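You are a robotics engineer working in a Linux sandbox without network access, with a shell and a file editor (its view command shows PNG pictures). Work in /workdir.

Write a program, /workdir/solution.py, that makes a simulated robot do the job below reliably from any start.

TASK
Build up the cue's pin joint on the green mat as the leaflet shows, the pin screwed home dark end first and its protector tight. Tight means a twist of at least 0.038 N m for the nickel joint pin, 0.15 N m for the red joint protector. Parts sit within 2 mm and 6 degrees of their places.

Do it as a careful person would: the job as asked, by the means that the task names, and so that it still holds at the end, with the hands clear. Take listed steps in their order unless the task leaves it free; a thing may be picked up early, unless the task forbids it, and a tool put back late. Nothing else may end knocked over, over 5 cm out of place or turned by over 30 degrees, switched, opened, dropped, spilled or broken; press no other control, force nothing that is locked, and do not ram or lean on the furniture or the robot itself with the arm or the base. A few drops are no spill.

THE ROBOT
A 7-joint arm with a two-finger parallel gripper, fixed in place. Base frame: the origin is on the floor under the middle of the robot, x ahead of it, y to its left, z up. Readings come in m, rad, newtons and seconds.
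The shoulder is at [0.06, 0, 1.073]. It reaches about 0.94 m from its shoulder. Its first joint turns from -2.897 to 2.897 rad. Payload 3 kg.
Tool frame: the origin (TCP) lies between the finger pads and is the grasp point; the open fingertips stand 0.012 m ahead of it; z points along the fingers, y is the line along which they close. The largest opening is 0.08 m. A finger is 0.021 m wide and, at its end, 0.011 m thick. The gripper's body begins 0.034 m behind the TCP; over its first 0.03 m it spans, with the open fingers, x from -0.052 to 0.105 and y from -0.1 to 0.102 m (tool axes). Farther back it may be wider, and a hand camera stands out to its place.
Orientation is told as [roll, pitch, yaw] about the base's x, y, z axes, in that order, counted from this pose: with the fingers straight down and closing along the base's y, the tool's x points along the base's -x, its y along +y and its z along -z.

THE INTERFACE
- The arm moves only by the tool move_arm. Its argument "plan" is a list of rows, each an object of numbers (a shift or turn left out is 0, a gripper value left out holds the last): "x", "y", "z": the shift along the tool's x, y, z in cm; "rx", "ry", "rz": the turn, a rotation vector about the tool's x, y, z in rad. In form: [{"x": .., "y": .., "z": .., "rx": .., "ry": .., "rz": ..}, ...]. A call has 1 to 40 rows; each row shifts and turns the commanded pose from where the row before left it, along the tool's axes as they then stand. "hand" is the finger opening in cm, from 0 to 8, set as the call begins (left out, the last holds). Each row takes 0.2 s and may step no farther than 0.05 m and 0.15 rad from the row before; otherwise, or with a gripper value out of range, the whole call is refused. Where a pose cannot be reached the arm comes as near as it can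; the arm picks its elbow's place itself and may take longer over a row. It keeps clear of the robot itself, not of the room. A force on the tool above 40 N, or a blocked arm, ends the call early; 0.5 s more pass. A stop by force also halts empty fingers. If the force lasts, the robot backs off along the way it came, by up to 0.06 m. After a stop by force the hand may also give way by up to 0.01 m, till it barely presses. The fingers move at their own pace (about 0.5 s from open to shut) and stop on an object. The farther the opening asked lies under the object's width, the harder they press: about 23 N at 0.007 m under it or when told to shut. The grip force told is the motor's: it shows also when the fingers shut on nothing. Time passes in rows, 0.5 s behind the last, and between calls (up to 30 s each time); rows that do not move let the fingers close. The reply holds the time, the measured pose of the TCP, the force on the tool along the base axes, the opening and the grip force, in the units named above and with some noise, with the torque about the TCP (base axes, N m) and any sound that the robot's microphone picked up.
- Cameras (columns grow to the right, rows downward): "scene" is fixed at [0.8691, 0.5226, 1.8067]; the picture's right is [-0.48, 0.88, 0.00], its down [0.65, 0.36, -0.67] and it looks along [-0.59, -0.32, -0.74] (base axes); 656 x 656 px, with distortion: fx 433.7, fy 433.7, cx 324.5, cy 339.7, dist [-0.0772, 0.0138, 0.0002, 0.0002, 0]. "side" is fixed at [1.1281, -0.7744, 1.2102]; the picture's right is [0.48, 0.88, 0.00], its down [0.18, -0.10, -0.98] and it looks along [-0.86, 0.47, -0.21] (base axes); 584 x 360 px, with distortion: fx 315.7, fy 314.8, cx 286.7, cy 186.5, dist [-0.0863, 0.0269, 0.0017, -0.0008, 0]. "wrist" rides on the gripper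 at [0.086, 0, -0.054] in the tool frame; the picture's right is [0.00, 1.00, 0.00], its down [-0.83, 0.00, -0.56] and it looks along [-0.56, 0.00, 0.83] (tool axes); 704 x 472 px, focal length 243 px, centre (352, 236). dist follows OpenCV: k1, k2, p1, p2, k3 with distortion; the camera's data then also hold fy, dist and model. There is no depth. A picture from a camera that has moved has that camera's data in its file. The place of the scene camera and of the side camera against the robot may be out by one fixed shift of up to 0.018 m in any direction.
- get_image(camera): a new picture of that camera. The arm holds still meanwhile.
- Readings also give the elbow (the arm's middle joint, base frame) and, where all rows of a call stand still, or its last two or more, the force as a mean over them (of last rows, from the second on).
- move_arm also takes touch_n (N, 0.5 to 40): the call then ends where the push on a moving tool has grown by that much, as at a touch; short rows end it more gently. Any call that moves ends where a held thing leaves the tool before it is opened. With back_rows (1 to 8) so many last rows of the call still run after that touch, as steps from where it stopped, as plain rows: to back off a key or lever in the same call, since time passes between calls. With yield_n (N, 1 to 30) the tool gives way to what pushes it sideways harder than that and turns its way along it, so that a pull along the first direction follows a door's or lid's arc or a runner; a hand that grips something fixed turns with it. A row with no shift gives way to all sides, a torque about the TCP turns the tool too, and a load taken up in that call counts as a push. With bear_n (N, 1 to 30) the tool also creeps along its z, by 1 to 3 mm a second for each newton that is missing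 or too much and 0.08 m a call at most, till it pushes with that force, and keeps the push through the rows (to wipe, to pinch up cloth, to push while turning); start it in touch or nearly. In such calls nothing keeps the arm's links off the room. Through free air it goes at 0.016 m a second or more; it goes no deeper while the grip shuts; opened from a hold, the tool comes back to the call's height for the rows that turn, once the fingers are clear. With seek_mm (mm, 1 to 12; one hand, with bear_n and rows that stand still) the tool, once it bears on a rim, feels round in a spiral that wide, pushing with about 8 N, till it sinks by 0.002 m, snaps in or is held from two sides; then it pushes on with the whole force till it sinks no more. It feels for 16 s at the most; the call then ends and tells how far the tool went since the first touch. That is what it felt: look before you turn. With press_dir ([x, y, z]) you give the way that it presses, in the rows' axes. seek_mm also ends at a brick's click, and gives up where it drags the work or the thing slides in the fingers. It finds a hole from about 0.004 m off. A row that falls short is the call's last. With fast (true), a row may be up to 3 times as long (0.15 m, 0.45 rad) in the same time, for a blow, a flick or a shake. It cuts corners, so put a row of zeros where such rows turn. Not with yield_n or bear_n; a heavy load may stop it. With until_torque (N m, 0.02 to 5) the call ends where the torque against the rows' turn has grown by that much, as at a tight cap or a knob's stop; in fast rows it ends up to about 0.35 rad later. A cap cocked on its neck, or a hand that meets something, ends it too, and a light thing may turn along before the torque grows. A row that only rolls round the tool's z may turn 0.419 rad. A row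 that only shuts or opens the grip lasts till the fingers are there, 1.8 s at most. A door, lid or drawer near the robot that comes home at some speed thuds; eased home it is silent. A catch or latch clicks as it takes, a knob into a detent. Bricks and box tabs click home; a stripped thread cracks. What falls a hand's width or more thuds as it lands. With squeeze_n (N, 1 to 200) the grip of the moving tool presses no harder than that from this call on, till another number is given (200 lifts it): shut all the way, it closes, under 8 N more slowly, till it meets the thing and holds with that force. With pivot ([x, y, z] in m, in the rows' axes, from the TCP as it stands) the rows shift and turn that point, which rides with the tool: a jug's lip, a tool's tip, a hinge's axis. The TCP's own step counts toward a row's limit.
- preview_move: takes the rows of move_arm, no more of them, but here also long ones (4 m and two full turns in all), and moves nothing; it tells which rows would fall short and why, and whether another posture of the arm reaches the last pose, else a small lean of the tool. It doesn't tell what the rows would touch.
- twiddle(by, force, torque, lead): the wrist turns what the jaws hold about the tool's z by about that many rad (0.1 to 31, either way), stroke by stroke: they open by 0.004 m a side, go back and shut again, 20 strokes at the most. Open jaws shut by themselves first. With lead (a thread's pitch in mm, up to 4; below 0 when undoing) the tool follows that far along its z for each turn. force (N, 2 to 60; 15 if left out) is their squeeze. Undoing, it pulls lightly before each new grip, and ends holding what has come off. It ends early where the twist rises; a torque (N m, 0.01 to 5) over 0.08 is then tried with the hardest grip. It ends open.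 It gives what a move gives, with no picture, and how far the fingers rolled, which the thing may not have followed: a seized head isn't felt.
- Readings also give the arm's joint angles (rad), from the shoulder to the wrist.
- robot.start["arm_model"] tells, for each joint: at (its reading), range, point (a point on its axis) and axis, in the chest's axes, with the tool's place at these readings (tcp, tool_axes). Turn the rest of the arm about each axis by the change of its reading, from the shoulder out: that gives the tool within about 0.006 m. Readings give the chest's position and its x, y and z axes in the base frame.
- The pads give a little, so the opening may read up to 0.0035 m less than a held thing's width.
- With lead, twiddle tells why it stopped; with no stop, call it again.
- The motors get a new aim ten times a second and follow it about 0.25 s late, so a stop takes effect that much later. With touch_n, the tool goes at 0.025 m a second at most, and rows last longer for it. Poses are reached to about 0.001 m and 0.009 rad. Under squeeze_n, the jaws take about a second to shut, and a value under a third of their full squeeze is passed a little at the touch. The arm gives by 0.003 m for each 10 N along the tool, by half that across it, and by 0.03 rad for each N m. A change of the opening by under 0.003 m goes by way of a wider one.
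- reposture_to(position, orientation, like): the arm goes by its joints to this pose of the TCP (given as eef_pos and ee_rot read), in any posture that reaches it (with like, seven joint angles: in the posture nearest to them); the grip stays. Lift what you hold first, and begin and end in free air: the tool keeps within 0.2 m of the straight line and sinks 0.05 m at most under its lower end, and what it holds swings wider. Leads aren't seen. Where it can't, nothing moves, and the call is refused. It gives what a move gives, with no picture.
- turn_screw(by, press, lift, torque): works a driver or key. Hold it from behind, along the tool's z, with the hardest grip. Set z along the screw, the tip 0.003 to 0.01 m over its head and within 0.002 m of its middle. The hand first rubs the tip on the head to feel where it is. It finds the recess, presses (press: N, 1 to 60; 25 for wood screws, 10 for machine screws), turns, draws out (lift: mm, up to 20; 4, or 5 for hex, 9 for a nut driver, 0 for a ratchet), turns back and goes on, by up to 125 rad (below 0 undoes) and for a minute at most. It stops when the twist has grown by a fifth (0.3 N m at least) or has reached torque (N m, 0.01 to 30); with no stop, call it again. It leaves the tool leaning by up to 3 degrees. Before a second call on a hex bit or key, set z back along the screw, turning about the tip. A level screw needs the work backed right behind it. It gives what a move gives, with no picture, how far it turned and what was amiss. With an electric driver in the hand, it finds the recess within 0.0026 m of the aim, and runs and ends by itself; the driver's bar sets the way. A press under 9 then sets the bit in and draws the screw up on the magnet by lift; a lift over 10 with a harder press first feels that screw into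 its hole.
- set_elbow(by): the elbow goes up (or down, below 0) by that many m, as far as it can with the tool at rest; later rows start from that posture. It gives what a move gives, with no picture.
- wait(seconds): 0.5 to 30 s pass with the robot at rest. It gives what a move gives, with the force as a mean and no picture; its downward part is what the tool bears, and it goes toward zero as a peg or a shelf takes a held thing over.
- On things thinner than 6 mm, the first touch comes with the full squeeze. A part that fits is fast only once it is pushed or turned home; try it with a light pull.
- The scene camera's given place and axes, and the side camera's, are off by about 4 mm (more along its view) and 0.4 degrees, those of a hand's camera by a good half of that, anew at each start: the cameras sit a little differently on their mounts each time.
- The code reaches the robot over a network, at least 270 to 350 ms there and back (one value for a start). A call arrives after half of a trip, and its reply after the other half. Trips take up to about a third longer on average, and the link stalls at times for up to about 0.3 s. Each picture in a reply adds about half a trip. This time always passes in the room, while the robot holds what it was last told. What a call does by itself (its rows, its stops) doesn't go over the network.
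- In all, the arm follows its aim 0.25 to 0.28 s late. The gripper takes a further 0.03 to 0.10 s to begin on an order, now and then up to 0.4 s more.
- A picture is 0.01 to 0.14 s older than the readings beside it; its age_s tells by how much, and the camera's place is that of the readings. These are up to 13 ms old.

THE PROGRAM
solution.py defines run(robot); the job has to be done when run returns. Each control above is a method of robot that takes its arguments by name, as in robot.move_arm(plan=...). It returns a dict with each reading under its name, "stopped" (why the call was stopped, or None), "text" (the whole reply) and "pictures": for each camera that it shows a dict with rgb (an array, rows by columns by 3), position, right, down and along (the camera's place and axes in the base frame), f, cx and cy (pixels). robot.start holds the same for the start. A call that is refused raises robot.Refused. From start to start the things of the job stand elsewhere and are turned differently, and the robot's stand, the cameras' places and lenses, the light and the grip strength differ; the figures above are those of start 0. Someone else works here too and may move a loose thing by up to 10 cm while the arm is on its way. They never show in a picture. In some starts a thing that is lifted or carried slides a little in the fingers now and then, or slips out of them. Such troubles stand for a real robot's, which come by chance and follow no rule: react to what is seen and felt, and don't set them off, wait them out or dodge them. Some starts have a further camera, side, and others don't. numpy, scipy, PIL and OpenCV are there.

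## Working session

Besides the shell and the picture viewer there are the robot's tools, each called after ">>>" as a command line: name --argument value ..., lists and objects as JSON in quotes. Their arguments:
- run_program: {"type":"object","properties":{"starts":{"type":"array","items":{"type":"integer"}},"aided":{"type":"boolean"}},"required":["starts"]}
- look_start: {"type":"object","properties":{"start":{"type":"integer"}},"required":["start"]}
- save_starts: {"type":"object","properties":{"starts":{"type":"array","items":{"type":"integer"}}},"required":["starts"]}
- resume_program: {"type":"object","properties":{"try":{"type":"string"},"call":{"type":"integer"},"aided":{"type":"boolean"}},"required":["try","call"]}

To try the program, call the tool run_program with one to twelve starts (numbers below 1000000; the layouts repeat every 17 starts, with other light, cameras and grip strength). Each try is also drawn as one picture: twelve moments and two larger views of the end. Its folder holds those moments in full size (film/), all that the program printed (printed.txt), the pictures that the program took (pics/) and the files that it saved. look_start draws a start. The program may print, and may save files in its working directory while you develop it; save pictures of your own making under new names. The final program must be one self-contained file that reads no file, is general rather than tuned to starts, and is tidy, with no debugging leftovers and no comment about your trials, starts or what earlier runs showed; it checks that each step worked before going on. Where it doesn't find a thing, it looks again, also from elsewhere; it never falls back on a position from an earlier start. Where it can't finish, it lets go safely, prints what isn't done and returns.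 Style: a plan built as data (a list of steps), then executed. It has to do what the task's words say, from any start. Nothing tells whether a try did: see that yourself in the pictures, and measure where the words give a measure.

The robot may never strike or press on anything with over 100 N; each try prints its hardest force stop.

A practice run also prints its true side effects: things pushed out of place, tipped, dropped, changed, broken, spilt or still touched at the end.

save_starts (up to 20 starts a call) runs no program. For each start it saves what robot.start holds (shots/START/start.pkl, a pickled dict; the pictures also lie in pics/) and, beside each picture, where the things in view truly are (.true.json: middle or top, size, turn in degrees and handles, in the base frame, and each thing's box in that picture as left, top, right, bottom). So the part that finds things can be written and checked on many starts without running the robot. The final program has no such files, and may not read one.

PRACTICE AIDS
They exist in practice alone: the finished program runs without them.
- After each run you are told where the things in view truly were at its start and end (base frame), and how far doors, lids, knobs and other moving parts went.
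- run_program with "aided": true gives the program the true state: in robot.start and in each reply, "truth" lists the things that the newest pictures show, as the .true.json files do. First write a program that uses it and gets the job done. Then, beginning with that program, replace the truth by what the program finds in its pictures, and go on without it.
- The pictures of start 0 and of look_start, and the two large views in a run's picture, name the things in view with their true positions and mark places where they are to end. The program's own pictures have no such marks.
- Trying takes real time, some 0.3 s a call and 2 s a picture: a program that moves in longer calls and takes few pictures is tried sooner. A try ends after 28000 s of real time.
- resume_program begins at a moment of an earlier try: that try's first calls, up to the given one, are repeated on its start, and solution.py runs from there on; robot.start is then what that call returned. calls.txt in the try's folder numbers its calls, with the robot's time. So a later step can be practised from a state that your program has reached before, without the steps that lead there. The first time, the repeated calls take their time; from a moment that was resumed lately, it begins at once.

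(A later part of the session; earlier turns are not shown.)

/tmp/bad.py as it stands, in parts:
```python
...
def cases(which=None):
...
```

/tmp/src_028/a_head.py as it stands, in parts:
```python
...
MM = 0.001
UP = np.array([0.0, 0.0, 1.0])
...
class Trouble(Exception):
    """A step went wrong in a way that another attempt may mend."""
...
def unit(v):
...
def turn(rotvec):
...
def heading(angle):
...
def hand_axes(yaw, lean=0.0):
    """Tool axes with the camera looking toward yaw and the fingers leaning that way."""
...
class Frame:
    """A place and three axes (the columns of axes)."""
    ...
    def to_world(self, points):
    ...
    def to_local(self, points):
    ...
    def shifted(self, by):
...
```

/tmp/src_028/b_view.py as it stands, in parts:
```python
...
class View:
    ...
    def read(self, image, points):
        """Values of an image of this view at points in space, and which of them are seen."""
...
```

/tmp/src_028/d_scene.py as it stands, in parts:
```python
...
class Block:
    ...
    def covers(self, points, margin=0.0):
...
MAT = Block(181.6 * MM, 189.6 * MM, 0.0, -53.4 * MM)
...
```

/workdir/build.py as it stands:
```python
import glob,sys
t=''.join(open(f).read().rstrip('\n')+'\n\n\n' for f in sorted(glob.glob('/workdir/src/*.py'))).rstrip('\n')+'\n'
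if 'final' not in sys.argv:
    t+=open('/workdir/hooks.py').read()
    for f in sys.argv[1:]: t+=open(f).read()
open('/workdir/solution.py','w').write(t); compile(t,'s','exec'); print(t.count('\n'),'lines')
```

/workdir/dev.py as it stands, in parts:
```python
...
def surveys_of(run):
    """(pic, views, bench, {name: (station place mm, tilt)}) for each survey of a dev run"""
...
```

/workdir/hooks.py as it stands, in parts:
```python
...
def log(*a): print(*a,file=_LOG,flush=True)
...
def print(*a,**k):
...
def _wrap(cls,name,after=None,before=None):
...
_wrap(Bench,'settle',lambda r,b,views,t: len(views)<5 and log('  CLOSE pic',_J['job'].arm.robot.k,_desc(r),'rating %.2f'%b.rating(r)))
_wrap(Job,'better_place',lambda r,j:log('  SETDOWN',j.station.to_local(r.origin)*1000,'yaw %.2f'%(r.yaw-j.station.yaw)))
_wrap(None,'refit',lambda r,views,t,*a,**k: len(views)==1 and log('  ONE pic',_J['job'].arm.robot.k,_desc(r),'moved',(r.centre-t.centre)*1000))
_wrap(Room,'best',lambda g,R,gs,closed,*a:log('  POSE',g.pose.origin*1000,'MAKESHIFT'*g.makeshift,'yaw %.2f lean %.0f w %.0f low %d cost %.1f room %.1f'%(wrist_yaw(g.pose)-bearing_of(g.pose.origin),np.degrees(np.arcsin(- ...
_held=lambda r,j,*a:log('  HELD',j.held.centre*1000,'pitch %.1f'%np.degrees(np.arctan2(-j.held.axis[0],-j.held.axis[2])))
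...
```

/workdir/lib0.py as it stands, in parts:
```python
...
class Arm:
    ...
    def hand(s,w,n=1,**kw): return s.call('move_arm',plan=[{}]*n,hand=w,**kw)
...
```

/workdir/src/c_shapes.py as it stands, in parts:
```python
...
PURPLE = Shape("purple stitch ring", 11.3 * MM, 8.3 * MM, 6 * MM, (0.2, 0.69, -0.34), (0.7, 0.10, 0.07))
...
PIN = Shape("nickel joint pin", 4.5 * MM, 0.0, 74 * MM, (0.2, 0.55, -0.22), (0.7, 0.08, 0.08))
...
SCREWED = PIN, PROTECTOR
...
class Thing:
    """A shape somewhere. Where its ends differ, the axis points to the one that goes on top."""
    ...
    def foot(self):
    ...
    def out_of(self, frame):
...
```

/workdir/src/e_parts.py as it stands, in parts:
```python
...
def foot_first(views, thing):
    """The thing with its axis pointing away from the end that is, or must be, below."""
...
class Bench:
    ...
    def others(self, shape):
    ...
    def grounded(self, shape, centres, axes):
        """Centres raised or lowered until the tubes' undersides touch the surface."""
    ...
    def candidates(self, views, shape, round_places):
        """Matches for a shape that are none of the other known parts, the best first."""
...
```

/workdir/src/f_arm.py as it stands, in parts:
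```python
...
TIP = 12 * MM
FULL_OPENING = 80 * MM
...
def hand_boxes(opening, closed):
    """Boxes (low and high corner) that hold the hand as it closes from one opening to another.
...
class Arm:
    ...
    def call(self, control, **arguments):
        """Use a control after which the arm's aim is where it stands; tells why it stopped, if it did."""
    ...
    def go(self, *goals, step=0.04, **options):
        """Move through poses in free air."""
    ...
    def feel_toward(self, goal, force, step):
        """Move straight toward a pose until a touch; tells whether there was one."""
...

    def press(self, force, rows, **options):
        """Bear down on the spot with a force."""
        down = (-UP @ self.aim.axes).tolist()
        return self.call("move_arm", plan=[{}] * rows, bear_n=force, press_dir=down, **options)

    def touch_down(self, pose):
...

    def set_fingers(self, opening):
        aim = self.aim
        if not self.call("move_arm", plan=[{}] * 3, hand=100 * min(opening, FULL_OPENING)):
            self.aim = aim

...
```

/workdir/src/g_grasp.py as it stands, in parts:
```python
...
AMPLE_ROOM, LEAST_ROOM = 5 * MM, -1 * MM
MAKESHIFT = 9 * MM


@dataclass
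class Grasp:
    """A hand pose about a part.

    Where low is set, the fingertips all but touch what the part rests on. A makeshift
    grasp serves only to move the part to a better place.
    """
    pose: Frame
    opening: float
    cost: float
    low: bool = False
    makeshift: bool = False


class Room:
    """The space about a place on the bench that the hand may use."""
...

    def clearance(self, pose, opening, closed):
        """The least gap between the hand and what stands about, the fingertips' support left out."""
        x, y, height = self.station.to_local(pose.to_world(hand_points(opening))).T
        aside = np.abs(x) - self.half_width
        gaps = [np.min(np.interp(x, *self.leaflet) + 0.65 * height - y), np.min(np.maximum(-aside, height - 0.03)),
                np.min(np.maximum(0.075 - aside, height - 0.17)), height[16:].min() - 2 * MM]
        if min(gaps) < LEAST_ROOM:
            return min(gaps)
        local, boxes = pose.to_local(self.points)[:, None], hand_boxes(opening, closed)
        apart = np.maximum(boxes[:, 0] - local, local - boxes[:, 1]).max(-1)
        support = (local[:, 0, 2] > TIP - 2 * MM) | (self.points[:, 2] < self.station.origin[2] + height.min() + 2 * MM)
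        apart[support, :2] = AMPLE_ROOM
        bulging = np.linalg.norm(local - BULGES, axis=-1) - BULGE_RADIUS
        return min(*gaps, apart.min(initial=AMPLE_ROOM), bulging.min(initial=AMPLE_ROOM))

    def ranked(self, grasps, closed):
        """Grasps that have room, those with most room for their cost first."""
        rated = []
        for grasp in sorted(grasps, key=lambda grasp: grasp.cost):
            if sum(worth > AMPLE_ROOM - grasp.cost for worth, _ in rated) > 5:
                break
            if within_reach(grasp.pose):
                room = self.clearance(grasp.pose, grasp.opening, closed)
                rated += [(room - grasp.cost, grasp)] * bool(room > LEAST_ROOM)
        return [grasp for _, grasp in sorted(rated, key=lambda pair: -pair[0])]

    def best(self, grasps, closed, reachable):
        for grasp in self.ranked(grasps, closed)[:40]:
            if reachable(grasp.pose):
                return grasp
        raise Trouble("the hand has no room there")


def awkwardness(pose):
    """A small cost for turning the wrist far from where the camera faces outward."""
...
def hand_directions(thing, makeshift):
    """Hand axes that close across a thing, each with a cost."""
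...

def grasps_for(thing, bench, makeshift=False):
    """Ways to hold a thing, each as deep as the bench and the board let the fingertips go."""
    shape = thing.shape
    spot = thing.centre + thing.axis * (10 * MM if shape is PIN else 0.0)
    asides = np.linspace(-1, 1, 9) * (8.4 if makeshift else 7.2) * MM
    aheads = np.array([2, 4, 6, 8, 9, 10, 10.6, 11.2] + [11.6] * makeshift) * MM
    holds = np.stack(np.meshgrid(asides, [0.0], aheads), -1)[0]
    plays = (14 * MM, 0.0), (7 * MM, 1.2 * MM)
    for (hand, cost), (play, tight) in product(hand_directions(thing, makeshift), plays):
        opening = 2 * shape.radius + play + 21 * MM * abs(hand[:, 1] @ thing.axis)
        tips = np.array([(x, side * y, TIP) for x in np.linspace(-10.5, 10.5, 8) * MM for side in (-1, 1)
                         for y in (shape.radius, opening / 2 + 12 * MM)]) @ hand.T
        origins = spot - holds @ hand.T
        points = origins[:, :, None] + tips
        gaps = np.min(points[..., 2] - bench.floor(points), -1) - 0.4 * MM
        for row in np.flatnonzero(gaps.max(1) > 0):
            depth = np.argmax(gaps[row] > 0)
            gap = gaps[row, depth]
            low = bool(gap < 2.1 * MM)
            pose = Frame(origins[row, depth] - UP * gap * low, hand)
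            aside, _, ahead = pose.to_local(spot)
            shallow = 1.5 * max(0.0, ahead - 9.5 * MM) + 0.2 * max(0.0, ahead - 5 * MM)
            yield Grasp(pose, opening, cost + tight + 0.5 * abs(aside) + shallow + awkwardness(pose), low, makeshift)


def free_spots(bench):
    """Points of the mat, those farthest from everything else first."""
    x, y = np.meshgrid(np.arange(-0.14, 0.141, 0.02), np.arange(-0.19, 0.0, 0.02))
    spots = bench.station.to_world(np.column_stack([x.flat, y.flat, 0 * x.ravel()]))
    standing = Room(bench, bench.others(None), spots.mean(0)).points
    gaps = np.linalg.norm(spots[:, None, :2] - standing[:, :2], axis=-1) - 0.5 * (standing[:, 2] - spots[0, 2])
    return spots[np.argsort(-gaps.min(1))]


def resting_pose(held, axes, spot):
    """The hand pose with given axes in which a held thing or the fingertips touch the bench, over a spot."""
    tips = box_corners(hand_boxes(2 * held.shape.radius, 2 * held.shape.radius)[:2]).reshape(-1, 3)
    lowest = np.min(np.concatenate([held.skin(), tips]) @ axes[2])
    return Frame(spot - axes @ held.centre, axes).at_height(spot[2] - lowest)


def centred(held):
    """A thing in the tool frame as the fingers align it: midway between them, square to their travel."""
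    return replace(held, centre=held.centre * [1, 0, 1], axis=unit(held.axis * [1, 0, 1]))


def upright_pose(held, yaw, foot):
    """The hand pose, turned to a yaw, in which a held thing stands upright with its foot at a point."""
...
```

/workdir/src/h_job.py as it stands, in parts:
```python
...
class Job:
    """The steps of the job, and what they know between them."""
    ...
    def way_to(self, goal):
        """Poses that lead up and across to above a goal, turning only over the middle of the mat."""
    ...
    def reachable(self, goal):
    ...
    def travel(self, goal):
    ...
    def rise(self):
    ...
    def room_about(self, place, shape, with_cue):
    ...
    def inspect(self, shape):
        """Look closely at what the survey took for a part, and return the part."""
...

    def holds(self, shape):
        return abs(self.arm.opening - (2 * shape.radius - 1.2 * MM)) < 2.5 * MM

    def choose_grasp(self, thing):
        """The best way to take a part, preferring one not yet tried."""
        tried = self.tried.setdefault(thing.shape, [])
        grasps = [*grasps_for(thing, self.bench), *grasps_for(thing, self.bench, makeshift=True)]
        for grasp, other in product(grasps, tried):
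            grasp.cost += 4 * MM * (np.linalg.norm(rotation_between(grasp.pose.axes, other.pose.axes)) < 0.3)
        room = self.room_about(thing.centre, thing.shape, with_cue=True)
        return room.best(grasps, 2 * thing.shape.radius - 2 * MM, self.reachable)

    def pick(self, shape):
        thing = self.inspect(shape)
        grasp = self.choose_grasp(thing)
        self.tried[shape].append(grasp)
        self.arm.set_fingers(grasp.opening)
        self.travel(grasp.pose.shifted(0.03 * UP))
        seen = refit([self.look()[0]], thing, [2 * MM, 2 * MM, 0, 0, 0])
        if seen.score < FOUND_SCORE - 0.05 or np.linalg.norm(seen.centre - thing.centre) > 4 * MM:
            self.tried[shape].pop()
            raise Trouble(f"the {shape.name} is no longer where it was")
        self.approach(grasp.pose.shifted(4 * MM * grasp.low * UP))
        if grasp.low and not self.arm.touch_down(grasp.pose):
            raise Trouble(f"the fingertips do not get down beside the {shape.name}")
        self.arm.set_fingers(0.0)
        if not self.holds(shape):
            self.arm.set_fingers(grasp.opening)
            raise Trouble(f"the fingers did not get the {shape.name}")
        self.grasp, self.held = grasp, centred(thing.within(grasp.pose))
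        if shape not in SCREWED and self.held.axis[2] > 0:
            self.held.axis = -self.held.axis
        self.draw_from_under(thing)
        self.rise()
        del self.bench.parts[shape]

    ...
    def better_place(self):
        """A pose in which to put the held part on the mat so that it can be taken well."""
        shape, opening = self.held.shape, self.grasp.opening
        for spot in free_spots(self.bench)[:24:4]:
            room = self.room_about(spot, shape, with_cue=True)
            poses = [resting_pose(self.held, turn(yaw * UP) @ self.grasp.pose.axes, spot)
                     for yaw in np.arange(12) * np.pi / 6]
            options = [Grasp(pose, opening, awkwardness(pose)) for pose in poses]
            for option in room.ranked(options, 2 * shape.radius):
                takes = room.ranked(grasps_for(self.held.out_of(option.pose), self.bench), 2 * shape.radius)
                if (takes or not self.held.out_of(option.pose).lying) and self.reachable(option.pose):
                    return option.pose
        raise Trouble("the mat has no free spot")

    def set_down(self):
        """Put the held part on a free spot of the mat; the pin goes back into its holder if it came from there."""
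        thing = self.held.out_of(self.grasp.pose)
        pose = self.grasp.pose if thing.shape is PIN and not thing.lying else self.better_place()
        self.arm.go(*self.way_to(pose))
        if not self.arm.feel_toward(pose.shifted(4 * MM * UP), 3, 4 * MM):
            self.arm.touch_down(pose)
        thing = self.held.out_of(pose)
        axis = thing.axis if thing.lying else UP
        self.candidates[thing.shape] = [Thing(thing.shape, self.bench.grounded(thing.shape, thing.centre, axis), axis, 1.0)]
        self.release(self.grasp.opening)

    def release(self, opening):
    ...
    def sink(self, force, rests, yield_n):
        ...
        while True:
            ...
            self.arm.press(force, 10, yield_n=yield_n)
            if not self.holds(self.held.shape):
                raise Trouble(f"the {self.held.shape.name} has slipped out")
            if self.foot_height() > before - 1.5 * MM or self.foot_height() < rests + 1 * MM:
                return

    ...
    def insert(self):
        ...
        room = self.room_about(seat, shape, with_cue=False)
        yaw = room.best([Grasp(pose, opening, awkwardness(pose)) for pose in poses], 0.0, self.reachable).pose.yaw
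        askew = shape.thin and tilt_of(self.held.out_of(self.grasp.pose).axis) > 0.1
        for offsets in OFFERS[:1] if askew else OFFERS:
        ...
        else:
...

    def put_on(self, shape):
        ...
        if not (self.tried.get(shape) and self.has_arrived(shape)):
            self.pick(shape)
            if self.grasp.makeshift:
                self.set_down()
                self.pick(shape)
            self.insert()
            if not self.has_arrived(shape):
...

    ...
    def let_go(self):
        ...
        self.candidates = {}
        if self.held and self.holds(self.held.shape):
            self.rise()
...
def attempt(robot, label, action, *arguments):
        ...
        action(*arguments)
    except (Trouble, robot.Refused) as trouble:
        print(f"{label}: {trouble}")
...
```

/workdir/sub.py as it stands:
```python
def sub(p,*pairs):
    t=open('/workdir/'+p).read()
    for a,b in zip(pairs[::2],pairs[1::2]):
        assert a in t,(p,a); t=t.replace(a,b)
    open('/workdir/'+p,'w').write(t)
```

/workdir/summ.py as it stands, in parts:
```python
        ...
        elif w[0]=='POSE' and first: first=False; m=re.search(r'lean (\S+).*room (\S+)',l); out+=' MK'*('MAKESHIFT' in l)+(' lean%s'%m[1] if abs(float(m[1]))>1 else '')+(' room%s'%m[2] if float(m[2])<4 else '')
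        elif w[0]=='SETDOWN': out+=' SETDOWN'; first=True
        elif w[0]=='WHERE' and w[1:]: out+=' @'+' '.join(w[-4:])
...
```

```bash
cd /workdir; grep -A3 "CLOSE.*nickel.*tilt 90" runs/028_start53/log.txt | cut -c1-200; cat > /tmp/pr2.py <<'EOF'
exec(open('/workdir/dev.py').read())
for run in ['runs/028_start%d'%s for s in (56,53)]:
  for k,make,w in [s for s in surveys_of(run) if 'nic' in s[2] and s[2]['nic'][1]!='0'][:3]:
    views,B=make(); c=B.station.to_world(w['nic'][0]*MM)
    t=foot_first(views,B.candidates(views,PIN,[])[0]); print(k,(t.centre-c)*1000,'axial %.1f'%((t.centre-c)@t.axis*1000))
EOF
python /tmp/pr2.py; grep -h -A8 '"nickel joint pin"' shots/0/pics/*wrist.true.json | head -30
```

```text
  CLOSE pic 90 nickel [354.  557.7 743.8] tilt 90 sc 0.64 err [ 1.   0.7 -1.2] ttilt 90 rating 0.64
  DARK 0.49
  DARK -0.09
  POSE [345.7 562.4 753.9] MAKESHIFT yaw 1.21 lean 14 w 22 low 1 cost 16.6 room 2.7
--
  CLOSE pic 94 nickel [511.3 603.9 743.8] tilt 90 sc 0.68 err [ 1.3 -0.1 -1.2] ttilt 90 rating 0.68
  DARK -0.38
  DARK -0.11
  POSE [503.7 612.  754.1]  yaw -1.76 lean 16 w 23 low 1 cost 5.9 room 5.0
--
  CLOSE pic 105 nickel [440.2 561.6 743.8] tilt 90 sc 0.69 err [-1.8  1.6 -1.2] ttilt 90 rating 0.69
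  DARK -0.18
  DARK 0.26
  POSE [450.9 558.4 754.1]  yaw 1.89 lean 16 w 23 low 1 cost 5.8 room 5.0
55 [0.55 1.77 1.13] axial -1.9
65 [0.65 1.35 1.11] axial -1.5
75 [0.79 1.63 0.68] axial -1.6
87 [ 1.56  0.05 -1.5 ] axial -1.3
102 [ 0.41  0.64 -1.5 ] axial 0.2
{"time_s": 0.0, "things": [{"name": "black joint ring", "centre": [0.177, 0.398, 0.742], "size": [0.023, 0.023, 0.004], "yaw": -114.0, "tilt": 0, "foot_top_z": [0.74, 0.744]}, {"name": "purple stitch ring", "centre": [0.395, 0.512, 0.743], "size": [0.023, 0.023, 0.006], "yaw": 178.0, "tilt": 0, "foot_top_z": [0.74, 0.746], "box": [554, 112, 573, 129]}, {"name": "brass joint ring", "centre": [0.119, 0.538, 0.742], "size": [0.023, 0.023, 0.004], "yaw": 170.0, "tilt": 0, "foot_top_z": [0.74, 0.744]}, {"name": "cream joint collar", "centre": [0.259, 0.496, 0.753], "size": [0.023, 0.023, 0.016], "yaw": 34.0, "tilt": 31, "foot_top_z": [0.738, 0.768], "box": [597, 0, 622, 9]}, {"name": "nickel joint pin", "centre": [0.371, 0.453, 0.788], "size": [0.009, 0.009, 0.076], "yaw": 0.0, "tilt": 0, "foot_top_z": [0.75, 0.826], "box": [539, 100, 576, 114]}, {"name": "red joint protector", "centre": [0.391, 0.389, 0.751], "size": [0.022, 0.022, 0.048], "yaw": -180.0, "tilt": 90, "foot_top_z": [0.738, 0.764], "box": [467, 109, 507, 126]}]}
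```

```bash
cd /workdir && python - <<'EOF'
from sub import sub
sub('src/g_grasp.py',
'''    """A hand pose about a part.

    Where low is set''','''    """A hand pose about a part, with the fingers' opening on the part and on the way to it.

    Where low is set''',
'''    pose: Frame
    opening: float
''','''    pose: Frame
    width: float
    opening: float
''',
'''    def clearance(self, pose, opening, closed):
        """The least gap between the hand and what stands about, the fingertips' support left out."""
''','''    def clearance(self, grasp):
        """The least gap between the hand and what stands about, the fingertips' support left out."""
        pose, opening, closed = grasp.pose, grasp.opening, max(0.0, grasp.width - 2 * MM)
''',
"def ranked(self, grasps, closed):","def ranked(self, grasps):",
"self.clearance(grasp.pose, grasp.opening, closed)","self.clearance(grasp)",
'''    def best(self, grasps, closed, reachable):
        for grasp in self.ranked(grasps, closed)[:40]:
            if reachable(grasp.pose):
                return grasp
        raise Trouble("the hand has no room there")
''','''    def best(self, grasps, reachable):
        """The best grasp that has room and can be reached, or None."""
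        return next((grasp for grasp in self.ranked(grasps)[:40] if reachable(grasp.pose)), None)

    def openness(self, spots):
        """How far spots are from everything that stands about; what is tall counts as nearer."""
        distances = np.linalg.norm(spots[:, None, :2] - self.points[:, :2], axis=-1)
        return np.min(distances - 0.5 * (self.points[:, 2] - self.station.origin[2]), 1, initial=1.0)

    def free_slides(self, thing):
        """Level shifts on which an upright thing runs into nothing, those that end most in the open first."""
        higher = self.points[self.points[:, 2] > thing.foot[2] + 2 * MM]
        shifts = SLIDE * np.array([heading(angle) for angle in self.station.yaw + np.arange(16) * np.pi / 8])
        ways = thing.centre + np.linspace(0, 1, 11)[:, None, None] * shifts
        gaps = np.linalg.norm(ways[:, :, None, :2] - higher[:, :2], axis=-1).min(-1, initial=1.0)
        free = gaps.min(0) > np.minimum(gaps[0] - 0.5 * MM, thing.shape.radius + 2 * MM)
        free &= MAT.covers(self.station.to_local(ways[-1]), -0.02)
        return shifts[free][np.argsort(-self.openness(ways[-1][free]))]
''',
"MAKESHIFT = 9 * MM\n","MAKESHIFT = 9 * MM\nSLIDE = 40 * MM\n",
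'''def grasps_for(thing, bench, makeshift=False):''','''def endwise_directions(thing):
    """Hand axes that close on the two ends of a lying thing, each with a cost."""
    down = unit(thing.axis * thing.axis[2] - UP)
    for way, lean in product((-1, 1), np.arange(-3, 4) * 0.2):
        closing, pointing = way * thing.axis, turn(lean * thing.axis) @ down
        cost = MAKESHIFT + (2 * abs(lean) + (12 if thing.shape is PIN else 2)) * MM
        yield np.column_stack([np.cross(closing, pointing), closing, pointing]), cost


def grasps_for(thing, bench, makeshift=False):''',
'''    spot = thing.centre + thing.axis * (10 * MM if shape is PIN else 0.0)
''','''    directions = [*hand_directions(thing, makeshift), *(endwise_directions(thing) if makeshift and thing.lying else ())]
''',
'''    for (hand, cost), (play, tight) in product(hand_directions(thing, makeshift), plays):
        opening = 2 * shape.radius + play + 21 * MM * abs(hand[:, 1] @ thing.axis)
''','''    for (hand, cost), (play, tight) in product(directions, plays):
        skew = abs(hand[:, 1] @ thing.axis)
        width, swept, along = (shape.length, 0.0, 1.3 * MM) if skew > 0.9 else (2 * shape.radius, 21 * MM * skew, 10 * MM)
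        spot = thing.centre + thing.axis * along * (shape is PIN)
        opening = min(width + play + swept, FULL_OPENING)
''',
"for y in (shape.radius, opening / 2 + 12 * MM)","for y in (width / 2, opening / 2 + 12 * MM)",
'''            yield Grasp(pose, opening, cost + tight + 0.5 * abs(aside) + shallow + awkwardness(pose), low, makeshift)
''','''            penalty = tight + 0.5 * abs(aside) + shallow + awkwardness(pose)
            yield Grasp(pose, width, opening, cost + penalty, low, makeshift)


def presses_for(thing):
    """Ways to lay the lowest edge of the shut fingertips on the top of an upright thing."""
    for yaw, lean, share in product(np.arange(24) * np.pi / 12, (-0.75, -0.5, -0.25, 0.25, 0.5), (-0.8, 0, 0.8)):
        axes = hand_axes(yaw, lean)
        spot = thing.centre + thing.shape.length / 2 * UP + share * thing.shape.radius * heading(yaw)
        pose = Frame(spot - axes @ [-np.sign(axes[2, 0]) * 10.5 * MM, 0, TIP], axes)
        yield Grasp(pose, 0.0, 0.0, (2 * abs(lean) + 2 * abs(share)) * MM + awkwardness(pose))
''',
'''    standing = Room(bench, bench.others(None), spots.mean(0)).points
    gaps = np.linalg.norm(spots[:, None, :2] - standing[:, :2], axis=-1) - 0.5 * (standing[:, 2] - spots[0, 2])
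    return spots[np.argsort(-gaps.min(1))]
''','''    return spots[np.argsort(-Room(bench, bench.others(None), spots.mean(0)).openness(spots))]
''',
'''def resting_pose(held, axes, spot):''','''def resting_pose(held, width, axes, spot):''',
"hand_boxes(2 * held.shape.radius, 2 * held.shape.radius)[:2]","hand_boxes(width, width)[:2]",
'''    """A thing in the tool frame as the fingers align it: midway between them, square to their travel."""
    return replace(held, centre=held.centre * [1, 0, 1], axis=unit(held.axis * [1, 0, 1]))
''','''    """A thing in the tool frame as the fingers align it: midway between them, square to their travel or along it."""
    kept = [0, 1, 0] if abs(held.axis[1]) > 0.9 else [1, 0, 1]
    return replace(held, centre=held.centre * [1, 0, 1], axis=unit(held.axis * kept))
''')
sub('src/f_arm.py',
'''    def press(self, force, rows, **options):
        """Bear down on the spot with a force."""
        down = (-UP @ self.aim.axes).tolist()
        return self.call("move_arm", plan=[{}] * rows, bear_n=force, press_dir=down, **options)
''','''    def press(self, force, rows, shift=(0, 0, 0), **options):
        """Bear down with a force, on the spot or along a level shift."""
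        row = dict(zip("xyz", (shift @ self.aim.axes * 100 / rows).tolist()))
        down = (-UP @ self.aim.axes).tolist()
        return self.call("move_arm", plan=[row] * rows, bear_n=force, press_dir=down, **options)
''',
'''    def set_fingers(self, opening):''','''    def holds(self, width):
        return abs(self.opening - (width - 1.2 * MM)) < 2.5 * MM

    def set_fingers(self, opening):''')
sub('src/h_job.py',
'''    def holds(self, shape):
        return abs(self.arm.opening - (2 * shape.radius - 1.2 * MM)) < 2.5 * MM

''','''    def check_hold(self):
        if not self.arm.holds(self.grasp.width):
            raise Trouble(f"the {self.held.shape.name} has slipped out")

''',
'''        """The best way to take a part, preferring one not yet tried."""''','''        """The best way to take a part, preferring one not yet tried, or None."""''',
'''        room = self.room_about(thing.centre, thing.shape, with_cue=True)
        return room.best(grasps, 2 * thing.shape.radius - 2 * MM, self.reachable)

    def pick(self, shape):
        thing = self.inspect(shape)
        grasp = self.choose_grasp(thing)
        self.tried[shape].append(grasp)
''','''        return self.room_about(thing.centre, thing.shape, with_cue=True).best(grasps, self.reachable)

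    def choose_slide(self, thing):
        """A pose for the shut fingertips on a ring or the collar, and a shift that takes it into the open."""
        room = self.room_about(thing.centre, thing.shape, with_cue=True)
        presses = [press for press in presses_for(thing) if room.clearance(press) > LEAST_ROOM]
        for shift in room.free_slides(thing) if not thing.lying and thing.shape not in SCREWED else ():
            press = room.best([press for press in presses
                               if room.clearance(replace(press, pose=press.pose.shifted(shift))) > LEAST_ROOM],
                              self.reachable)
            if press:
                return press.pose, shift
        raise Trouble(f"the hand has no room at the {thing.shape.name}")

    def slide_out(self, thing):
        """Draw a cornered part over the mat with the fingertips."""
        pose, shift = self.choose_slide(thing)
        self.arm.set_fingers(0.0)
        self.travel(pose.shifted(6 * MM * UP))
        if not self.arm.feel_toward(pose.shifted(-3 * MM * UP), 1.5, 0.35 * MM):
            raise Trouble(f"the {thing.shape.name} is no longer where it was")
        self.arm.press(3, 4)
        self.arm.press(3, 20, shift)
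        self.rise()
        self.expect(replace(thing, centre=thing.centre + shift))
        self.arm.set_fingers(FULL_OPENING)

    def pick(self, thing, grasp):
        shape = thing.shape
        self.tried[shape].append(grasp)
''',
'''        if not self.holds(shape):
            self.arm.set_fingers(grasp.opening)''','''        if not self.arm.holds(grasp.width):
            self.arm.set_fingers(grasp.opening)''',
'''        shape, opening = self.held.shape, self.grasp.opening
        for spot in free_spots(self.bench)[:24:4]:
            room = self.room_about(spot, shape, with_cue=True)
            poses = [resting_pose(self.held, turn(yaw * UP) @ self.grasp.pose.axes, spot)
                     for yaw in np.arange(12) * np.pi / 6]
            options = [Grasp(pose, opening, awkwardness(pose)) for pose in poses]
            for option in room.ranked(options, 2 * shape.radius):
                takes = room.ranked(grasps_for(self.held.out_of(option.pose), self.bench), 2 * shape.radius)
                if (takes or not self.held.out_of(option.pose).lying) and self.reachable(option.pose):
                    return option.pose
''','''        for spot in free_spots(self.bench)[:24:4]:
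            room = self.room_about(spot, self.held.shape, with_cue=True)
            poses = [resting_pose(self.held, self.grasp.width, turn(yaw * UP) @ self.grasp.pose.axes, spot)
                     for yaw in np.arange(12) * np.pi / 6]
            for option in room.ranked(replace(self.grasp, pose=pose, cost=awkwardness(pose)) for pose in poses):
                thing = self.held.out_of(option.pose)
                if (not thing.lying or room.ranked(grasps_for(thing, self.bench))) and self.reachable(option.pose):
                    return option.pose
''',
'''        thing = self.held.out_of(pose)
        axis = thing.axis if thing.lying else UP
        self.candidates[thing.shape] = [Thing(thing.shape, self.bench.grounded(thing.shape, thing.centre, axis), axis, 1.0)]
        self.release(self.grasp.opening)
''','''        self.expect(self.held.out_of(pose))
        self.release(self.grasp.opening)

    def expect(self, thing):
        """Note where a part that the hand has moved should come to rest."""
        axis = unit(thing.axis * [1, 1, 0]) if thing.lying else UP
        self.candidates[thing.shape] = [Thing(thing.shape, self.bench.grounded(thing.shape, thing.centre, axis), axis, 1)]

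    def fetch(self, shape):
        """Get a part into the fingers, moving it into the open first where it cannot be taken well."""
        for _ in range(4):
            thing = self.inspect(shape)
            grasp = self.choose_grasp(thing)
            if grasp is None:
                self.slide_out(thing)
                continue
            self.pick(thing, grasp)
            if not grasp.makeshift:
                return
            self.set_down()
        raise Trouble(f"the {shape.name} cannot be taken well")
''',
'''        if not self.holds(shape):
            raise Trouble(f"the {shape.name} has slipped out")
''','''        self.check_hold()
''',
'''            if not self.holds(self.held.shape):
                raise Trouble(f"the {self.held.shape.name} has slipped out")
''','''            self.check_hold()
''',
'''        yaw = room.best([Grasp(pose, opening, awkwardness(pose)) for pose in poses], 0.0, self.reachable).pose.yaw
''','''        best = room.best([Grasp(pose, 0.0, opening, awkwardness(pose)) for pose in poses], self.reachable)
        if best is None:
            raise Trouble("the hand has no room at the cue")
        yaw = best.pose.yaw
''',
'''            self.pick(shape)
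            if self.grasp.makeshift:
                self.set_down()
                self.pick(shape)
''','''            self.fetch(shape)
''',
'''        if not self.holds(shape):
            raise Trouble(f"the fingers did not get''','''        if not self.arm.holds(2 * shape.radius):
            raise Trouble(f"the fingers did not get''',
"if self.held and self.holds(self.held.shape):","if self.held and self.arm.holds(self.grasp.width):",
"except (Trouble, robot.Refused) as trouble:","except (Trouble, robot.Refused, ValueError) as trouble:")
sub('hooks.py',"lambda g,R,gs,closed,*a:log(","lambda g,R,gs,*a:log('  NOPOSE') if g is None else log(","R.clearance(g.pose,g.opening,closed)","R.clearance(g)",
"_wrap(Job,'better_place'","_wrap(Job,'choose_slide',lambda r,j,t:log('  SLIDE',(r[1]@j.station.axes)*1000))\n_wrap(Job,'better_place'")
sub('summ.py',"        elif w[0]=='SETDOWN'","        elif w[0]=='SLIDE': out+=' '+l.strip(); first=True\n        elif w[0]=='SETDOWN'")
EOF
grep -n "self.holds\|\.holds(" src/*.py
cat > /tmp/b2.py <<'EOF'
exec(open('/tmp/bad.py').read())
for s,k,t,B,R in cases(list(map(int,sys.argv[1:]))):
    j=Job.__new__(Job); j.bench=B; j.tried={}; j.room_about=lambda *a,**k:R; j.reachable=lambda p:True; t0=time.time()
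    g=j.choose_grasp(t)
    if g: res='endwise room %.1f'%(R.clearance(g)*1000)
    else:
        try:
            p,sh=j.choose_slide(t); t2=replace(t,centre=B.grounded(t.shape,t.centre+sh,UP)); g=j.choose_grasp(t2)
            res='slide %s lean %.2f then %s'%((sh@B.station.axes*1000).round()[:2],np.arcsin(-p.axes[2,0]),g and 'MD'[not g.makeshift])
        except Trouble: res='NONE'
    print(s,k,int(t.lying),(B.station.to_local(t.centre)*1000).round(),res,'%.0fs'%(time.time()-t0),flush=True)
EOF
bash /tmp/all.sh /tmp/b2.py
```

```text
src/h_job.py:248:        if not self.arm.holds(self.grasp.width):
src/h_job.py:297:        if not self.arm.holds(grasp.width):
src/h_job.py:453:        if not self.arm.holds(2 * shape.radius):
src/h_job.py:484:        if self.held and self.arm.holds(self.grasp.width):
0 cream 1 [ 37. -57.  11.] NONE 7s
0 cream 1 [ 30. -59.  11.] endwise room 5.0 3s
0 nickel 1 [  30. -200.    4.] endwise room 3.3 0s
1 cream 1 [ 138. -181.   21.] endwise room 4.3 3s
2 black 0 [-25.  15.  29.] slide [-28.  28.] lean -0.75 then None 4s
2 black 0 [ 8. 15. 29.] NONE 3s
2 purple 0 [-72.  15.   3.] slide [-40.   0.] lean 0.50 then D 1s
2 nickel 1 [ 109. -204.    4.] endwise room 5.0 0s
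2 nickel 1 [ 29. -46.   4.] endwise room 1.5 0s
2 nickel 1 [  83. -103.    4.] endwise room 4.1 0s
2 red 1 [-74.   6.  11.] NONE 1s
3 cream 1 [ 24. -46.  11.] NONE 2s
3 cream 1 [ -1. -49.  11.] NONE 8s
3 nickel 1 [23. 74.  4.] NONE 1s
3 nickel 1 [ 54. -37.   4.] NONE 2s
3 red 1 [57. 59. 11.] endwise room 4.8 1s
4 brass 0 [ -3. -12.  29.] NONE 8s
5 cream 1 [-51. -51.  11.] endwise room 5.0 0s
5 nickel 1 [ 84. -98.   4.] endwise room 4.1 0s
5 red 0 [170. 114.  24.] NONE 1s
5 red 1 [137.  71.  11.] endwise room 5.0 0s
5 red 1 [44. 80. 11.] endwise room 2.3 0s
5 red 1 [67. 43. 11.] endwise room 4.5 1s
6 black 0 [  1. -45.   2.] slide [-15. -37.] lean -0.75 then D 3s
6 nickel 1 [  -3. -101.    4.] endwise room 5.0 1s
6 red 1 [153.  95.  11.] endwise room 4.2 0s
6 red 1 [41. 64. 11.] endwise room 4.1 2s
7 nickel 1 [ 28. -60.   4.] endwise room 5.0 4s
8 cream 0 [31. 54.  8.] slide [15. 37.] lean -0.25 then None 4s
8 cream 1 [  53. -133.   21.] endwise room 5.0 4s
8 cream 1 [ 106. -147.   21.] endwise room 4.2 6s
8 nickel 1 [  91. -185.    4.] endwise room 2.7 0s
8 red 0 [ 90. 100.  24.] NONE 1s
8 red 0 [120.  82.  24.] NONE 1s
8 red 1 [90. 66. 11.] NONE 1s
8 red 1 [134.  94.  11.] NONE 0s
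9 cream 0 [43. 44.  8.] NONE 1s
9 cream 1 [165.   7.  11.] endwise room 5.0 0s
9 nickel 1 [  43. -118.    4.] endwise room 0.1 0s
9 nickel 1 [  92. -114.    4.] endwise room 0.7 0s
9 nickel 1 [  76. -208.    4.] endwise room 0.5 0s
10 brass 0 [ 27. -43.   2.] slide [-28. -28.] lean 0.25 then D 4s
10 nickel 1 [ 143. -104.    4.] endwise room 5.0 0s
11 black 0 [  0. -43.   2.] slide [-15. -37.] lean -0.25 then D 4s
11 purple 0 [  1. -43.   3.] slide [-15. -37.] lean -0.25 then D 4s
11 nickel 1 [ 18. -53.   4.] NONE 2s
11 red 0 [88. 36. 24.] NONE 3s
11 red 1 [77. 38. 11.] NONE 1s
11 red 1 [ -0. -44.  11.] endwise room 1.5 1s
12 black 0 [ 17. -90.   2.] slide [-37.  15.] lean -0.25 then D 5s
12 black 0 [ 25. -44.   2.] slide [-28. -28.] lean 0.25 then D 7s
12 nickel 1 [  7. -39.   4.] NONE 2s
12 nickel 1 [  99. -195.    4.] endwise room 5.0 0s
12 nickel 1 [ 136. -101.    4.] endwise room 5.0 0s
13 black 0 [ 31. -54.   2.] slide [ -0. -40.] lean -0.25 then D 7s
13 purple 0 [  8. -14.  30.] NONE 14s
13 brass 0 [-19. -56.   2.] slide [-37. -15.] lean -0.50 then D 7s
13 cream 0 [-25. -43.   8.] slide [-37. -15.] lean 0.25 then D 6s
14 brass 0 [ 10. -45.   2.] slide [-15. -37.] lean -0.50 then D 3s
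14 nickel 1 [ 172. -141.    4.] NONE 1s
15 purple 0 [-11.  61.   3.] NONE 2s
15 nickel 1 [ 15. -99.   4.] endwise room 4.3 0s
16 nickel 1 [  95. -131.    4.] endwise room 4.8 0s
16 red 1 [-69.  18.  11.] endwise room -0.7 0s
16 red 1 [-89.  73.  11.] NONE 1s
```

```bash
cd /workdir && python - <<'EOF'
from sub import sub
sub('src/g_grasp.py',"""        free &= MAT.covers(self.station.to_local(ways[-1]), -0.02)
""","""        start, end = self.station.to_local(ways[[0, -1]])
        free &= MAT.covers(end, -0.02) & (end[:, 1] < np.maximum(start[:, 1] + 1 * MM, -0.04))
""")
open('drop2.py','w').write('''

# dev only: corner rings and lay the long parts down, to exercise the slide and the endwise grip
_dropped=set(); _ins=Job.insert; _force=set(); _cg=Job.choose_grasp
def _insert(j):
    sh=j.held.shape; rng=np.random.default_rng(int(abs(j.station.origin[0]*1e7))%9973+len(_dropped))
    if sh not in _dropped and sh is not PURPLE:
        _dropped.add(sh); a=j.arm.aim
        if sh.thin:
            p=upright_pose(j.held,j.station.yaw+np.pi/2,j.station.to_world([rng.uniform(-.02,.02),-.048,.075])); j.arm.go(*j.way_to(p)); j.arm.go(p,step=.01)
        else:
            spot=free_spots(j.bench)[0]; ax=hand_axes(j.station.yaw+np.pi/2+rng.uniform(-.5,.5),-0.75)
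            p=Frame(spot+UP*0.065-ax@j.held.centre,ax); j.arm.go(*j.way_to(p)); j.arm.go(p,step=.01)
        _force.add(sh); j.arm.set_fingers(0.04); log('  DROP',sh.name.split()[0],j.station.to_local(j.arm.aim.origin)*1000); j.arm.call('wait',seconds=2)
        raise Trouble('DROPPED at %s'%(j.station.to_local(j.arm.aim.origin)*1000).round())
    _ins(j)
def _choose(j,t):
    if t.shape in _force:
        if t.lying:
            G=[g for g in grasps_for(t,j.bench,True) if g.width==t.shape.length]
            if len(j.tried[t.shape])>2: _force.discard(t.shape)
            g=j.room_about(t.centre,t.shape,True).best(G,j.reachable)
            if g: return g
        elif t.shape not in SCREWED: _force.discard(t.shape); return None
    return _cg(j,t)
_wrap(Job,'set_down',lambda r,j:_force.clear())
Job.insert=_insert; Job.choose_grasp=_choose
''')
EOF
python build.py drop2.py
```

```text
1779 lines
```

>>> run_program --starts '[70,73,77,79]' --aided true

```text
start 70: the program ran to its end; ended at 465 s after 148 calls; force stops 0; side effects: none; picture: runs/029_start70/film.png
truly, at the start (base frame, m): black joint ring middle [0.41, 0.553, 0.742], turned 86.0 degrees; brass joint ring middle [0.314, 0.456, 0.742], turned -157.0 degrees; cream joint collar middle [0.505, 0.442, 0.748], turned -117.0 degrees; nickel joint pin middle [0.471, 0.503, 0.788], turned 0.0 degrees; red joint protector middle [0.303, 0.563, 0.764], turned 129.0 degrees; joint parts board middle [0.39, 0.503, 0.755], turned 0.0 degrees
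truly, at the end (base frame, m): black joint ring middle [0.403, 0.607, 0.742], turned 64.0 degrees; purple stitch ring middle [0.232, 0.559, 0.743], turned 123.0 degrees; brass joint ring middle [0.314, 0.456, 0.742], turned -157.0 degrees; cream joint collar middle [0.505, 0.442, 0.748], turned -117.0 degrees; red joint protector middle [0.303, 0.563, 0.764], turned 129.0 degrees; joint parts board middle [0.39, 0.503, 0.755], turned 0.0 degrees; pin joint leaflet middle [0.317, 0.822, 0.873], turned -11.0 degrees; green tip tin middle [0.14, 0.623, 0.748], turned -6.0 degrees; blue chalk box middle [0.14, 0.528, 0.751], turned 8.0 degrees; cream butt cap middle [0.71, 0.633, 0.872], turned 0.0 degrees; cracked sleeve middle [0.71, 0.633, 0.818], turned 0.0 degrees; white mailer right inner wall middle [0.038, 0.55, 0.741], turned to 0.0 degrees (shut 90.0, open 0.0); white mailer right wall top middle [0.005, 0.55, 0.741], turned to 0.0 degrees (shut 90.0, open 0.0); sleeve middle [0.815, 0.508, 0.772], turned 0.0 degrees
truly, parts that move: white mailer right inner wall turns from 90 (shut) to 0 (open) degrees: 0 at the start, 0 to 0 on the way, 0 at the end; white mailer right wall top turns from 90 (shut) to 0 (open) degrees: 0 at the start, 0 to 0 on the way, 0 at the end; white mailer right outer wall turns from 90 (shut) to 0 (open) degrees: -0 at the start, -0 to -0 on the way, -0 at the end; white mailer right front ear turns from 90 (shut) to 0 (open) degrees: -0 at the start, -0 to -0 on the way, -0 at the end; white mailer right back ear turns from 90 (shut) to 0 (open) degrees: 0 at the start, 0 to 0 on the way, 0 at the end; white mailer right lid wing turns from 90 (shut) to 0 (open) degrees: 0 at the start, 0 to 0 on the way, 0 at the end
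put on the black joint ring: DROPPED at [ 15. -43.  87.]
put on the black joint ring: the black joint ring is not to be seen
put on the black joint ring: the hand met something on its way down
put on the black joint ring: the hand met something on its way down
put on the black joint ring: the hand met something on its way down
Not done: put on the black joint ring; put on the purple stitch ring; put on the brass joint ring; put on the cream collar; put in the pin, dark end first; screw the pin home; tighten the pin; put on the protector; screw the protector home; tighten the protector; take the hand away

start 73: the program ran to its end; ended at 1529 s after 498 calls; force stops 0; side effects: none; picture: runs/029_start73/film.png
truly, at the start (base frame, m): black joint ring middle [0.201, 0.533, 0.742], turned 24.0 degrees; purple stitch ring middle [0.508, 0.554, 0.743], turned 41.0 degrees; brass joint ring middle [0.293, 0.448, 0.742], turned 118.0 degrees; cream joint collar middle [0.306, 0.584, 0.748], turned 36.0 degrees; nickel joint pin middle [0.458, 0.507, 0.788], turned -2.0 degrees; red joint protector middle [0.478, 0.71, 0.764], turned -87.0 degrees; blue chalk box middle [0.14, 0.528, 0.751], turned 8.0 degrees; white mailer right front ear middle [-0.038, 0.467, 0.741], turned to -0.0 degrees (shut 90.0, open 0.0); white mailer right inner wall middle [0.038, 0.55, 0.741], turned to 0.0 degrees (shut 90.0, open 0.0); white mailer right wall top middle [0.005, 0.55, 0.741], turned to 0.0 degrees (shut 90.0, open 0.0); green tip tin middle [0.14, 0.623, 0.748], turned -6.0 degrees; white mailer right outer wall middle [-0.028, 0.55, 0.741], turned to -0.0 degrees (shut 90.0, open 0.0); joint parts board middle [0.377, 0.509, 0.755],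 turned -2.0 degrees; white mailer front wall middle [-0.145, 0.466, 0.741], turned to 0.0 degrees (shut 90.0, open 0.0); white mailer right back ear middle [-0.038, 0.633, 0.741], turned to 0.0 degrees (shut 90.0, open 0.0)
truly, at the end (base frame, m): purple stitch ring middle [0.39, 0.653, 0.799], turned 43.0 degrees; brass joint ring middle [0.39, 0.653, 0.804], turned 101.0 degrees; cream joint collar middle [0.39, 0.653, 0.814], turned 8.0 degrees; nickel joint pin middle [0.39, 0.653, 0.822], turned -94.0 degrees; red joint protector middle [0.39, 0.653, 0.847], turned -70.0 degrees; joint parts board middle [0.376, 0.509, 0.755], turned -2.0 degrees; screw-in bumper middle [0.71, 0.633, 0.875], turned 0.0 degrees; cream butt cap middle [0.71, 0.633, 0.872], turned 0.0 degrees; blue chalk box middle [0.14, 0.528, 0.751], turned 8.0 degrees; green tip tin middle [0.14, 0.623, 0.748], turned -6.0 degrees; cracked sleeve middle [0.71, 0.633, 0.818], turned 0.0 degrees; white mailer right inner wall middle [0.038, 0.55, 0.741], turned to 0.0 degrees (shut 90.0, open 0.0)
truly, parts that move: white mailer right front ear turns from 90 (shut) to 0 (open) degrees: -0 at the start, -0 to -0 on the way, -0 at the end; white mailer right inner wall turns from 90 (shut) to 0 (open) degrees: 0 at the start, 0 to 0 on the way, 0 at the end; white mailer right wall top turns from 90 (shut) to 0 (open) degrees: 0 at the start, 0 to 0 on the way, 0 at the end; white mailer right outer wall turns from 90 (shut) to 0 (open) degrees: -0 at the start, -0 to -0 on the way, -0 at the end; white mailer front wall turns from 90 (shut) to 0 (open) degrees: 0 at the start, 0 to 0 on the way, 0 at the end; white mailer right back ear turns from 90 (shut) to 0 (open) degrees: 0 at the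 start, 0 to 0 on the way, 0 at the end; white mailer right lid wing turns from 90 (shut) to 0 (open) degrees: 0 at the start, 0 to 0 on the way, 0 at the end; white mailer back wall turns from 90 (shut) to 0 (open) degrees: -0 at the start, -0 to -0 on the way, -0 at the end
put on the black joint ring: DROPPED at [  5. -46.  88.]
put on the black joint ring: the black joint ring is not to be seen
put on the brass joint ring: DROPPED at [ -6. -50.  90.]
put on the cream collar: the hand did not get to its goal
put in the pin, dark end first: DROPPED at [-145.   -7.   73.]
put on the protector: the hand did not get to its goal
The pin joint is built.

start 77: the program ran to its end; ended at 454 s after 150 calls; force stops 0; side effects: none; picture: runs/029_start77/film.png
truly, at the start (base frame, m): black joint ring middle [0.136, 0.51, 0.742], turned -132.0 degrees; purple stitch ring middle [0.232, 0.664, 0.743], turned 151.0 degrees; brass joint ring middle [0.146, 0.665, 0.742], turned 147.0 degrees; cream joint collar middle [0.45, 0.667, 0.748], turned -84.0 degrees; nickel joint pin middle [0.391, 0.585, 0.788], turned -4.0 degrees; red joint protector middle [0.258, 0.507, 0.764], turned -90.0 degrees; white mailer right front ear middle [-0.138, 0.567, 0.741], turned to -0.0 degrees (shut 90.0, open 0.0); blue chalk box middle [0.04, 0.628, 0.751], turned 8.0 degrees; white mailer right inner wall middle [-0.062, 0.65, 0.741], turned to 0.0 degrees (shut 90.0, open 0.0); white mailer right wall top middle [-0.095, 0.65, 0.741], turned to 0.0 degrees (shut 90.0, open 0.0); white mailer right outer wall middle [-0.128, 0.65, 0.741], turned to -0.0 degrees (shut 90.0, open 0.0); white mailer front wall middle [-0.245, 0.566, 0.741], turned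 to 0.0 degrees (shut 90.0, open 0.0); green tip tin middle [0.04, 0.723, 0.748], turned -6.0 degrees; white mailer middle [-0.245, 0.65, 0.741], turned 0.0 degrees; white mailer right back ear middle [-0.138, 0.733, 0.741], turned to 0.0 degrees (shut 90.0, open 0.0)
truly, at the end (base frame, m): black joint ring middle [0.273, 0.703, 0.742], turned -139.0 degrees; purple stitch ring middle [0.232, 0.664, 0.743], turned 151.0 degrees; brass joint ring middle [0.146, 0.665, 0.742], turned 147.0 degrees; cream joint collar middle [0.45, 0.667, 0.748], turned -84.0 degrees; nickel joint pin middle [0.391, 0.585, 0.788], turned -4.0 degrees; red joint protector middle [0.258, 0.507, 0.764], turned -90.0 degrees; joint parts board middle [0.31, 0.591, 0.755], turned -4.0 degrees; pin joint leaflet middle [0.226, 0.932, 0.873], turned 18.0 degrees; green tip tin middle [0.04, 0.723, 0.748], turned -6.0 degrees; blue chalk box middle [0.04, 0.628, 0.751], turned 8.0 degrees; cream butt cap middle [0.61, 0.733, 0.872], turned 0.0 degrees; screw-in bumper middle [0.61, 0.733, 0.875], turned 0.0 degrees; cracked sleeve middle [0.61, 0.733, 0.818], turned 0.0 degrees; white mailer right inner wall middle [-0.062, 0.65, 0.741], turned to 0.0 degrees (shut 90.0, open 0.0); white mailer right outer wall middle [-0.128, 0.65, 0.741], turned to -0.0 degrees (shut 90.0, open 0.0); white mailer right back ear middle [-0.138, 0.733, 0.741], turned to 0.0 degrees (shut 90.0, open 0.0)
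truly, parts that move: white mailer right front ear turns from 90 (shut) to 0 (open) degrees: -0 at the start, -0 to -0 on the way, -0 at the end; white mailer right inner wall turns from 90 (shut) to 0 (open) degrees: 0 at the start, 0 to 0 on the way, 0 at the end; white mailer right wall top turns from 90 (shut) to 0 (open) degrees: 0 at the start, 0 to 0 on the way, 0 at the end; white mailer right outer wall turns from 90 (shut) to 0 (open) degrees: -0 at the start, -0 to -0 on the way, -0 at the end; white mailer front wall turns from 90 (shut) to 0 (open) degrees: 0 at the start, 0 to 0 on the way, 0 at the end; white mailer right back ear turns from 90 (shut) to 0 (open) degrees: 0 at the start, 0 to 0 on the way, 0 at the end; white mailer right lid wing turns from 90 (shut) to 0 (open) degrees: 0 at the start, 0 to 0 on the way, 0 at the end
put on the black joint ring: DROPPED at [-18. -46.  88.]
put on the black joint ring: the black joint ring is not to be seen
put on the black joint ring: the black joint ring is no longer where it was
put on the black joint ring: the black joint ring is no longer where it was
put on the black joint ring: the black joint ring is no longer where it was
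Not done: put on the black joint ring; put on the purple stitch ring; put on the brass joint ring; put on the cream collar; put in the pin, dark end first; screw the pin home; tighten the pin; put on the protector; screw the protector home; tighten the protector; take the hand away

start 79: the program ran to its end; ended at 700 s after 252 calls; force stops 0; side effects: none; picture: runs/029_start79/film.png
truly, at the start (base frame, m): brass joint ring middle [0.218, 0.548, 0.742], turned -174.0 degrees; cream joint collar middle [0.274, 0.682, 0.748], turned 35.0 degrees; nickel joint pin middle [0.321, 0.603, 0.788], turned 0.0 degrees; red joint protector middle [0.328, 0.724, 0.764], turned 166.0 degrees
truly, at the end (base frame, m): black joint ring middle [0.24, 0.753, 0.794], turned -173.0 degrees; purple stitch ring middle [0.24, 0.753, 0.799], turned 87.0 degrees; brass joint ring middle [0.227, 0.703, 0.742], turned -172.0 degrees; cream joint collar middle [0.274, 0.682, 0.748], turned 35.0 degrees; nickel joint pin middle [0.321, 0.603, 0.788], turned 0.0 degrees; red joint protector middle [0.328, 0.724, 0.764], turned 166.0 degrees; joint parts board middle [0.24, 0.603, 0.755], turned 0.0 degrees; pin joint leaflet middle [0.192, 0.928, 0.873], turned -5.0 degrees; green tip tin middle [-0.01, 0.723, 0.748], turned -6.0 degrees; blue chalk box middle [-0.01, 0.628, 0.751], turned 8.0 degrees; cream butt cap middle [0.56, 0.733, 0.872], turned 0.0 degrees; cracked sleeve middle [0.56, 0.733, 0.818], turned 0.0 degrees; white mailer right inner wall middle [-0.112, 0.65, 0.741], turned to 0.0 degrees (shut 90.0, open 0.0); white mailer right wall top middle [-0.145, 0.65, 0.741], turned to 0.0 degrees (shut 90.0, open 0.0); white mailer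 right outer wall middle [-0.178, 0.65, 0.741], turned to -0.0 degrees (shut 90.0, open 0.0); white mailer right back ear middle [-0.188, 0.733, 0.741], turned to 0.0 degrees (shut 90.0, open 0.0)
truly, parts that move: white mailer right inner wall turns from 90 (shut) to 0 (open) degrees: 0 at the start, 0 to 0 on the way, 0 at the end; white mailer right wall top turns from 90 (shut) to 0 (open) degrees: 0 at the start, 0 to 0 on the way, 0 at the end; white mailer right outer wall turns from 90 (shut) to 0 (open) degrees: -0 at the start, -0 to -0 on the way, -0 at the end; white mailer right front ear turns from 90 (shut) to 0 (open) degrees: -0 at the start, -0 to -0 on the way, -0 at the end; white mailer right back ear turns from 90 (shut) to 0 (open) degrees: 0 at the start, 0 to 0 on the way, 0 at the end; white mailer right lid wing turns from 90 (shut) to 0 (open) degrees: 0 at the start, 0 to 0 on the way, 0 at the end; white mailer front wall turns from 90 (shut) to 0 (open) degrees: 0 at the start, 0 to 0 on the way, 0 at the end
put on the black joint ring: DROPPED at [ -5. -49.  87.]
put on the brass joint ring: the brass joint ring is no longer where it was
put on the brass joint ring: DROPPED at [-14. -47.  88.]
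put on the brass joint ring: the hand met something on its way down
put on the brass joint ring: the brass joint ring is no longer where it was
put on the brass joint ring: the brass joint ring is no longer where it was
Not done: put on the brass joint ring; put on the cream collar; put in the pin, dark end first; screw the pin home; tighten the pin; put on the protector; screw the protector home; tighten the protector; take the hand away
```

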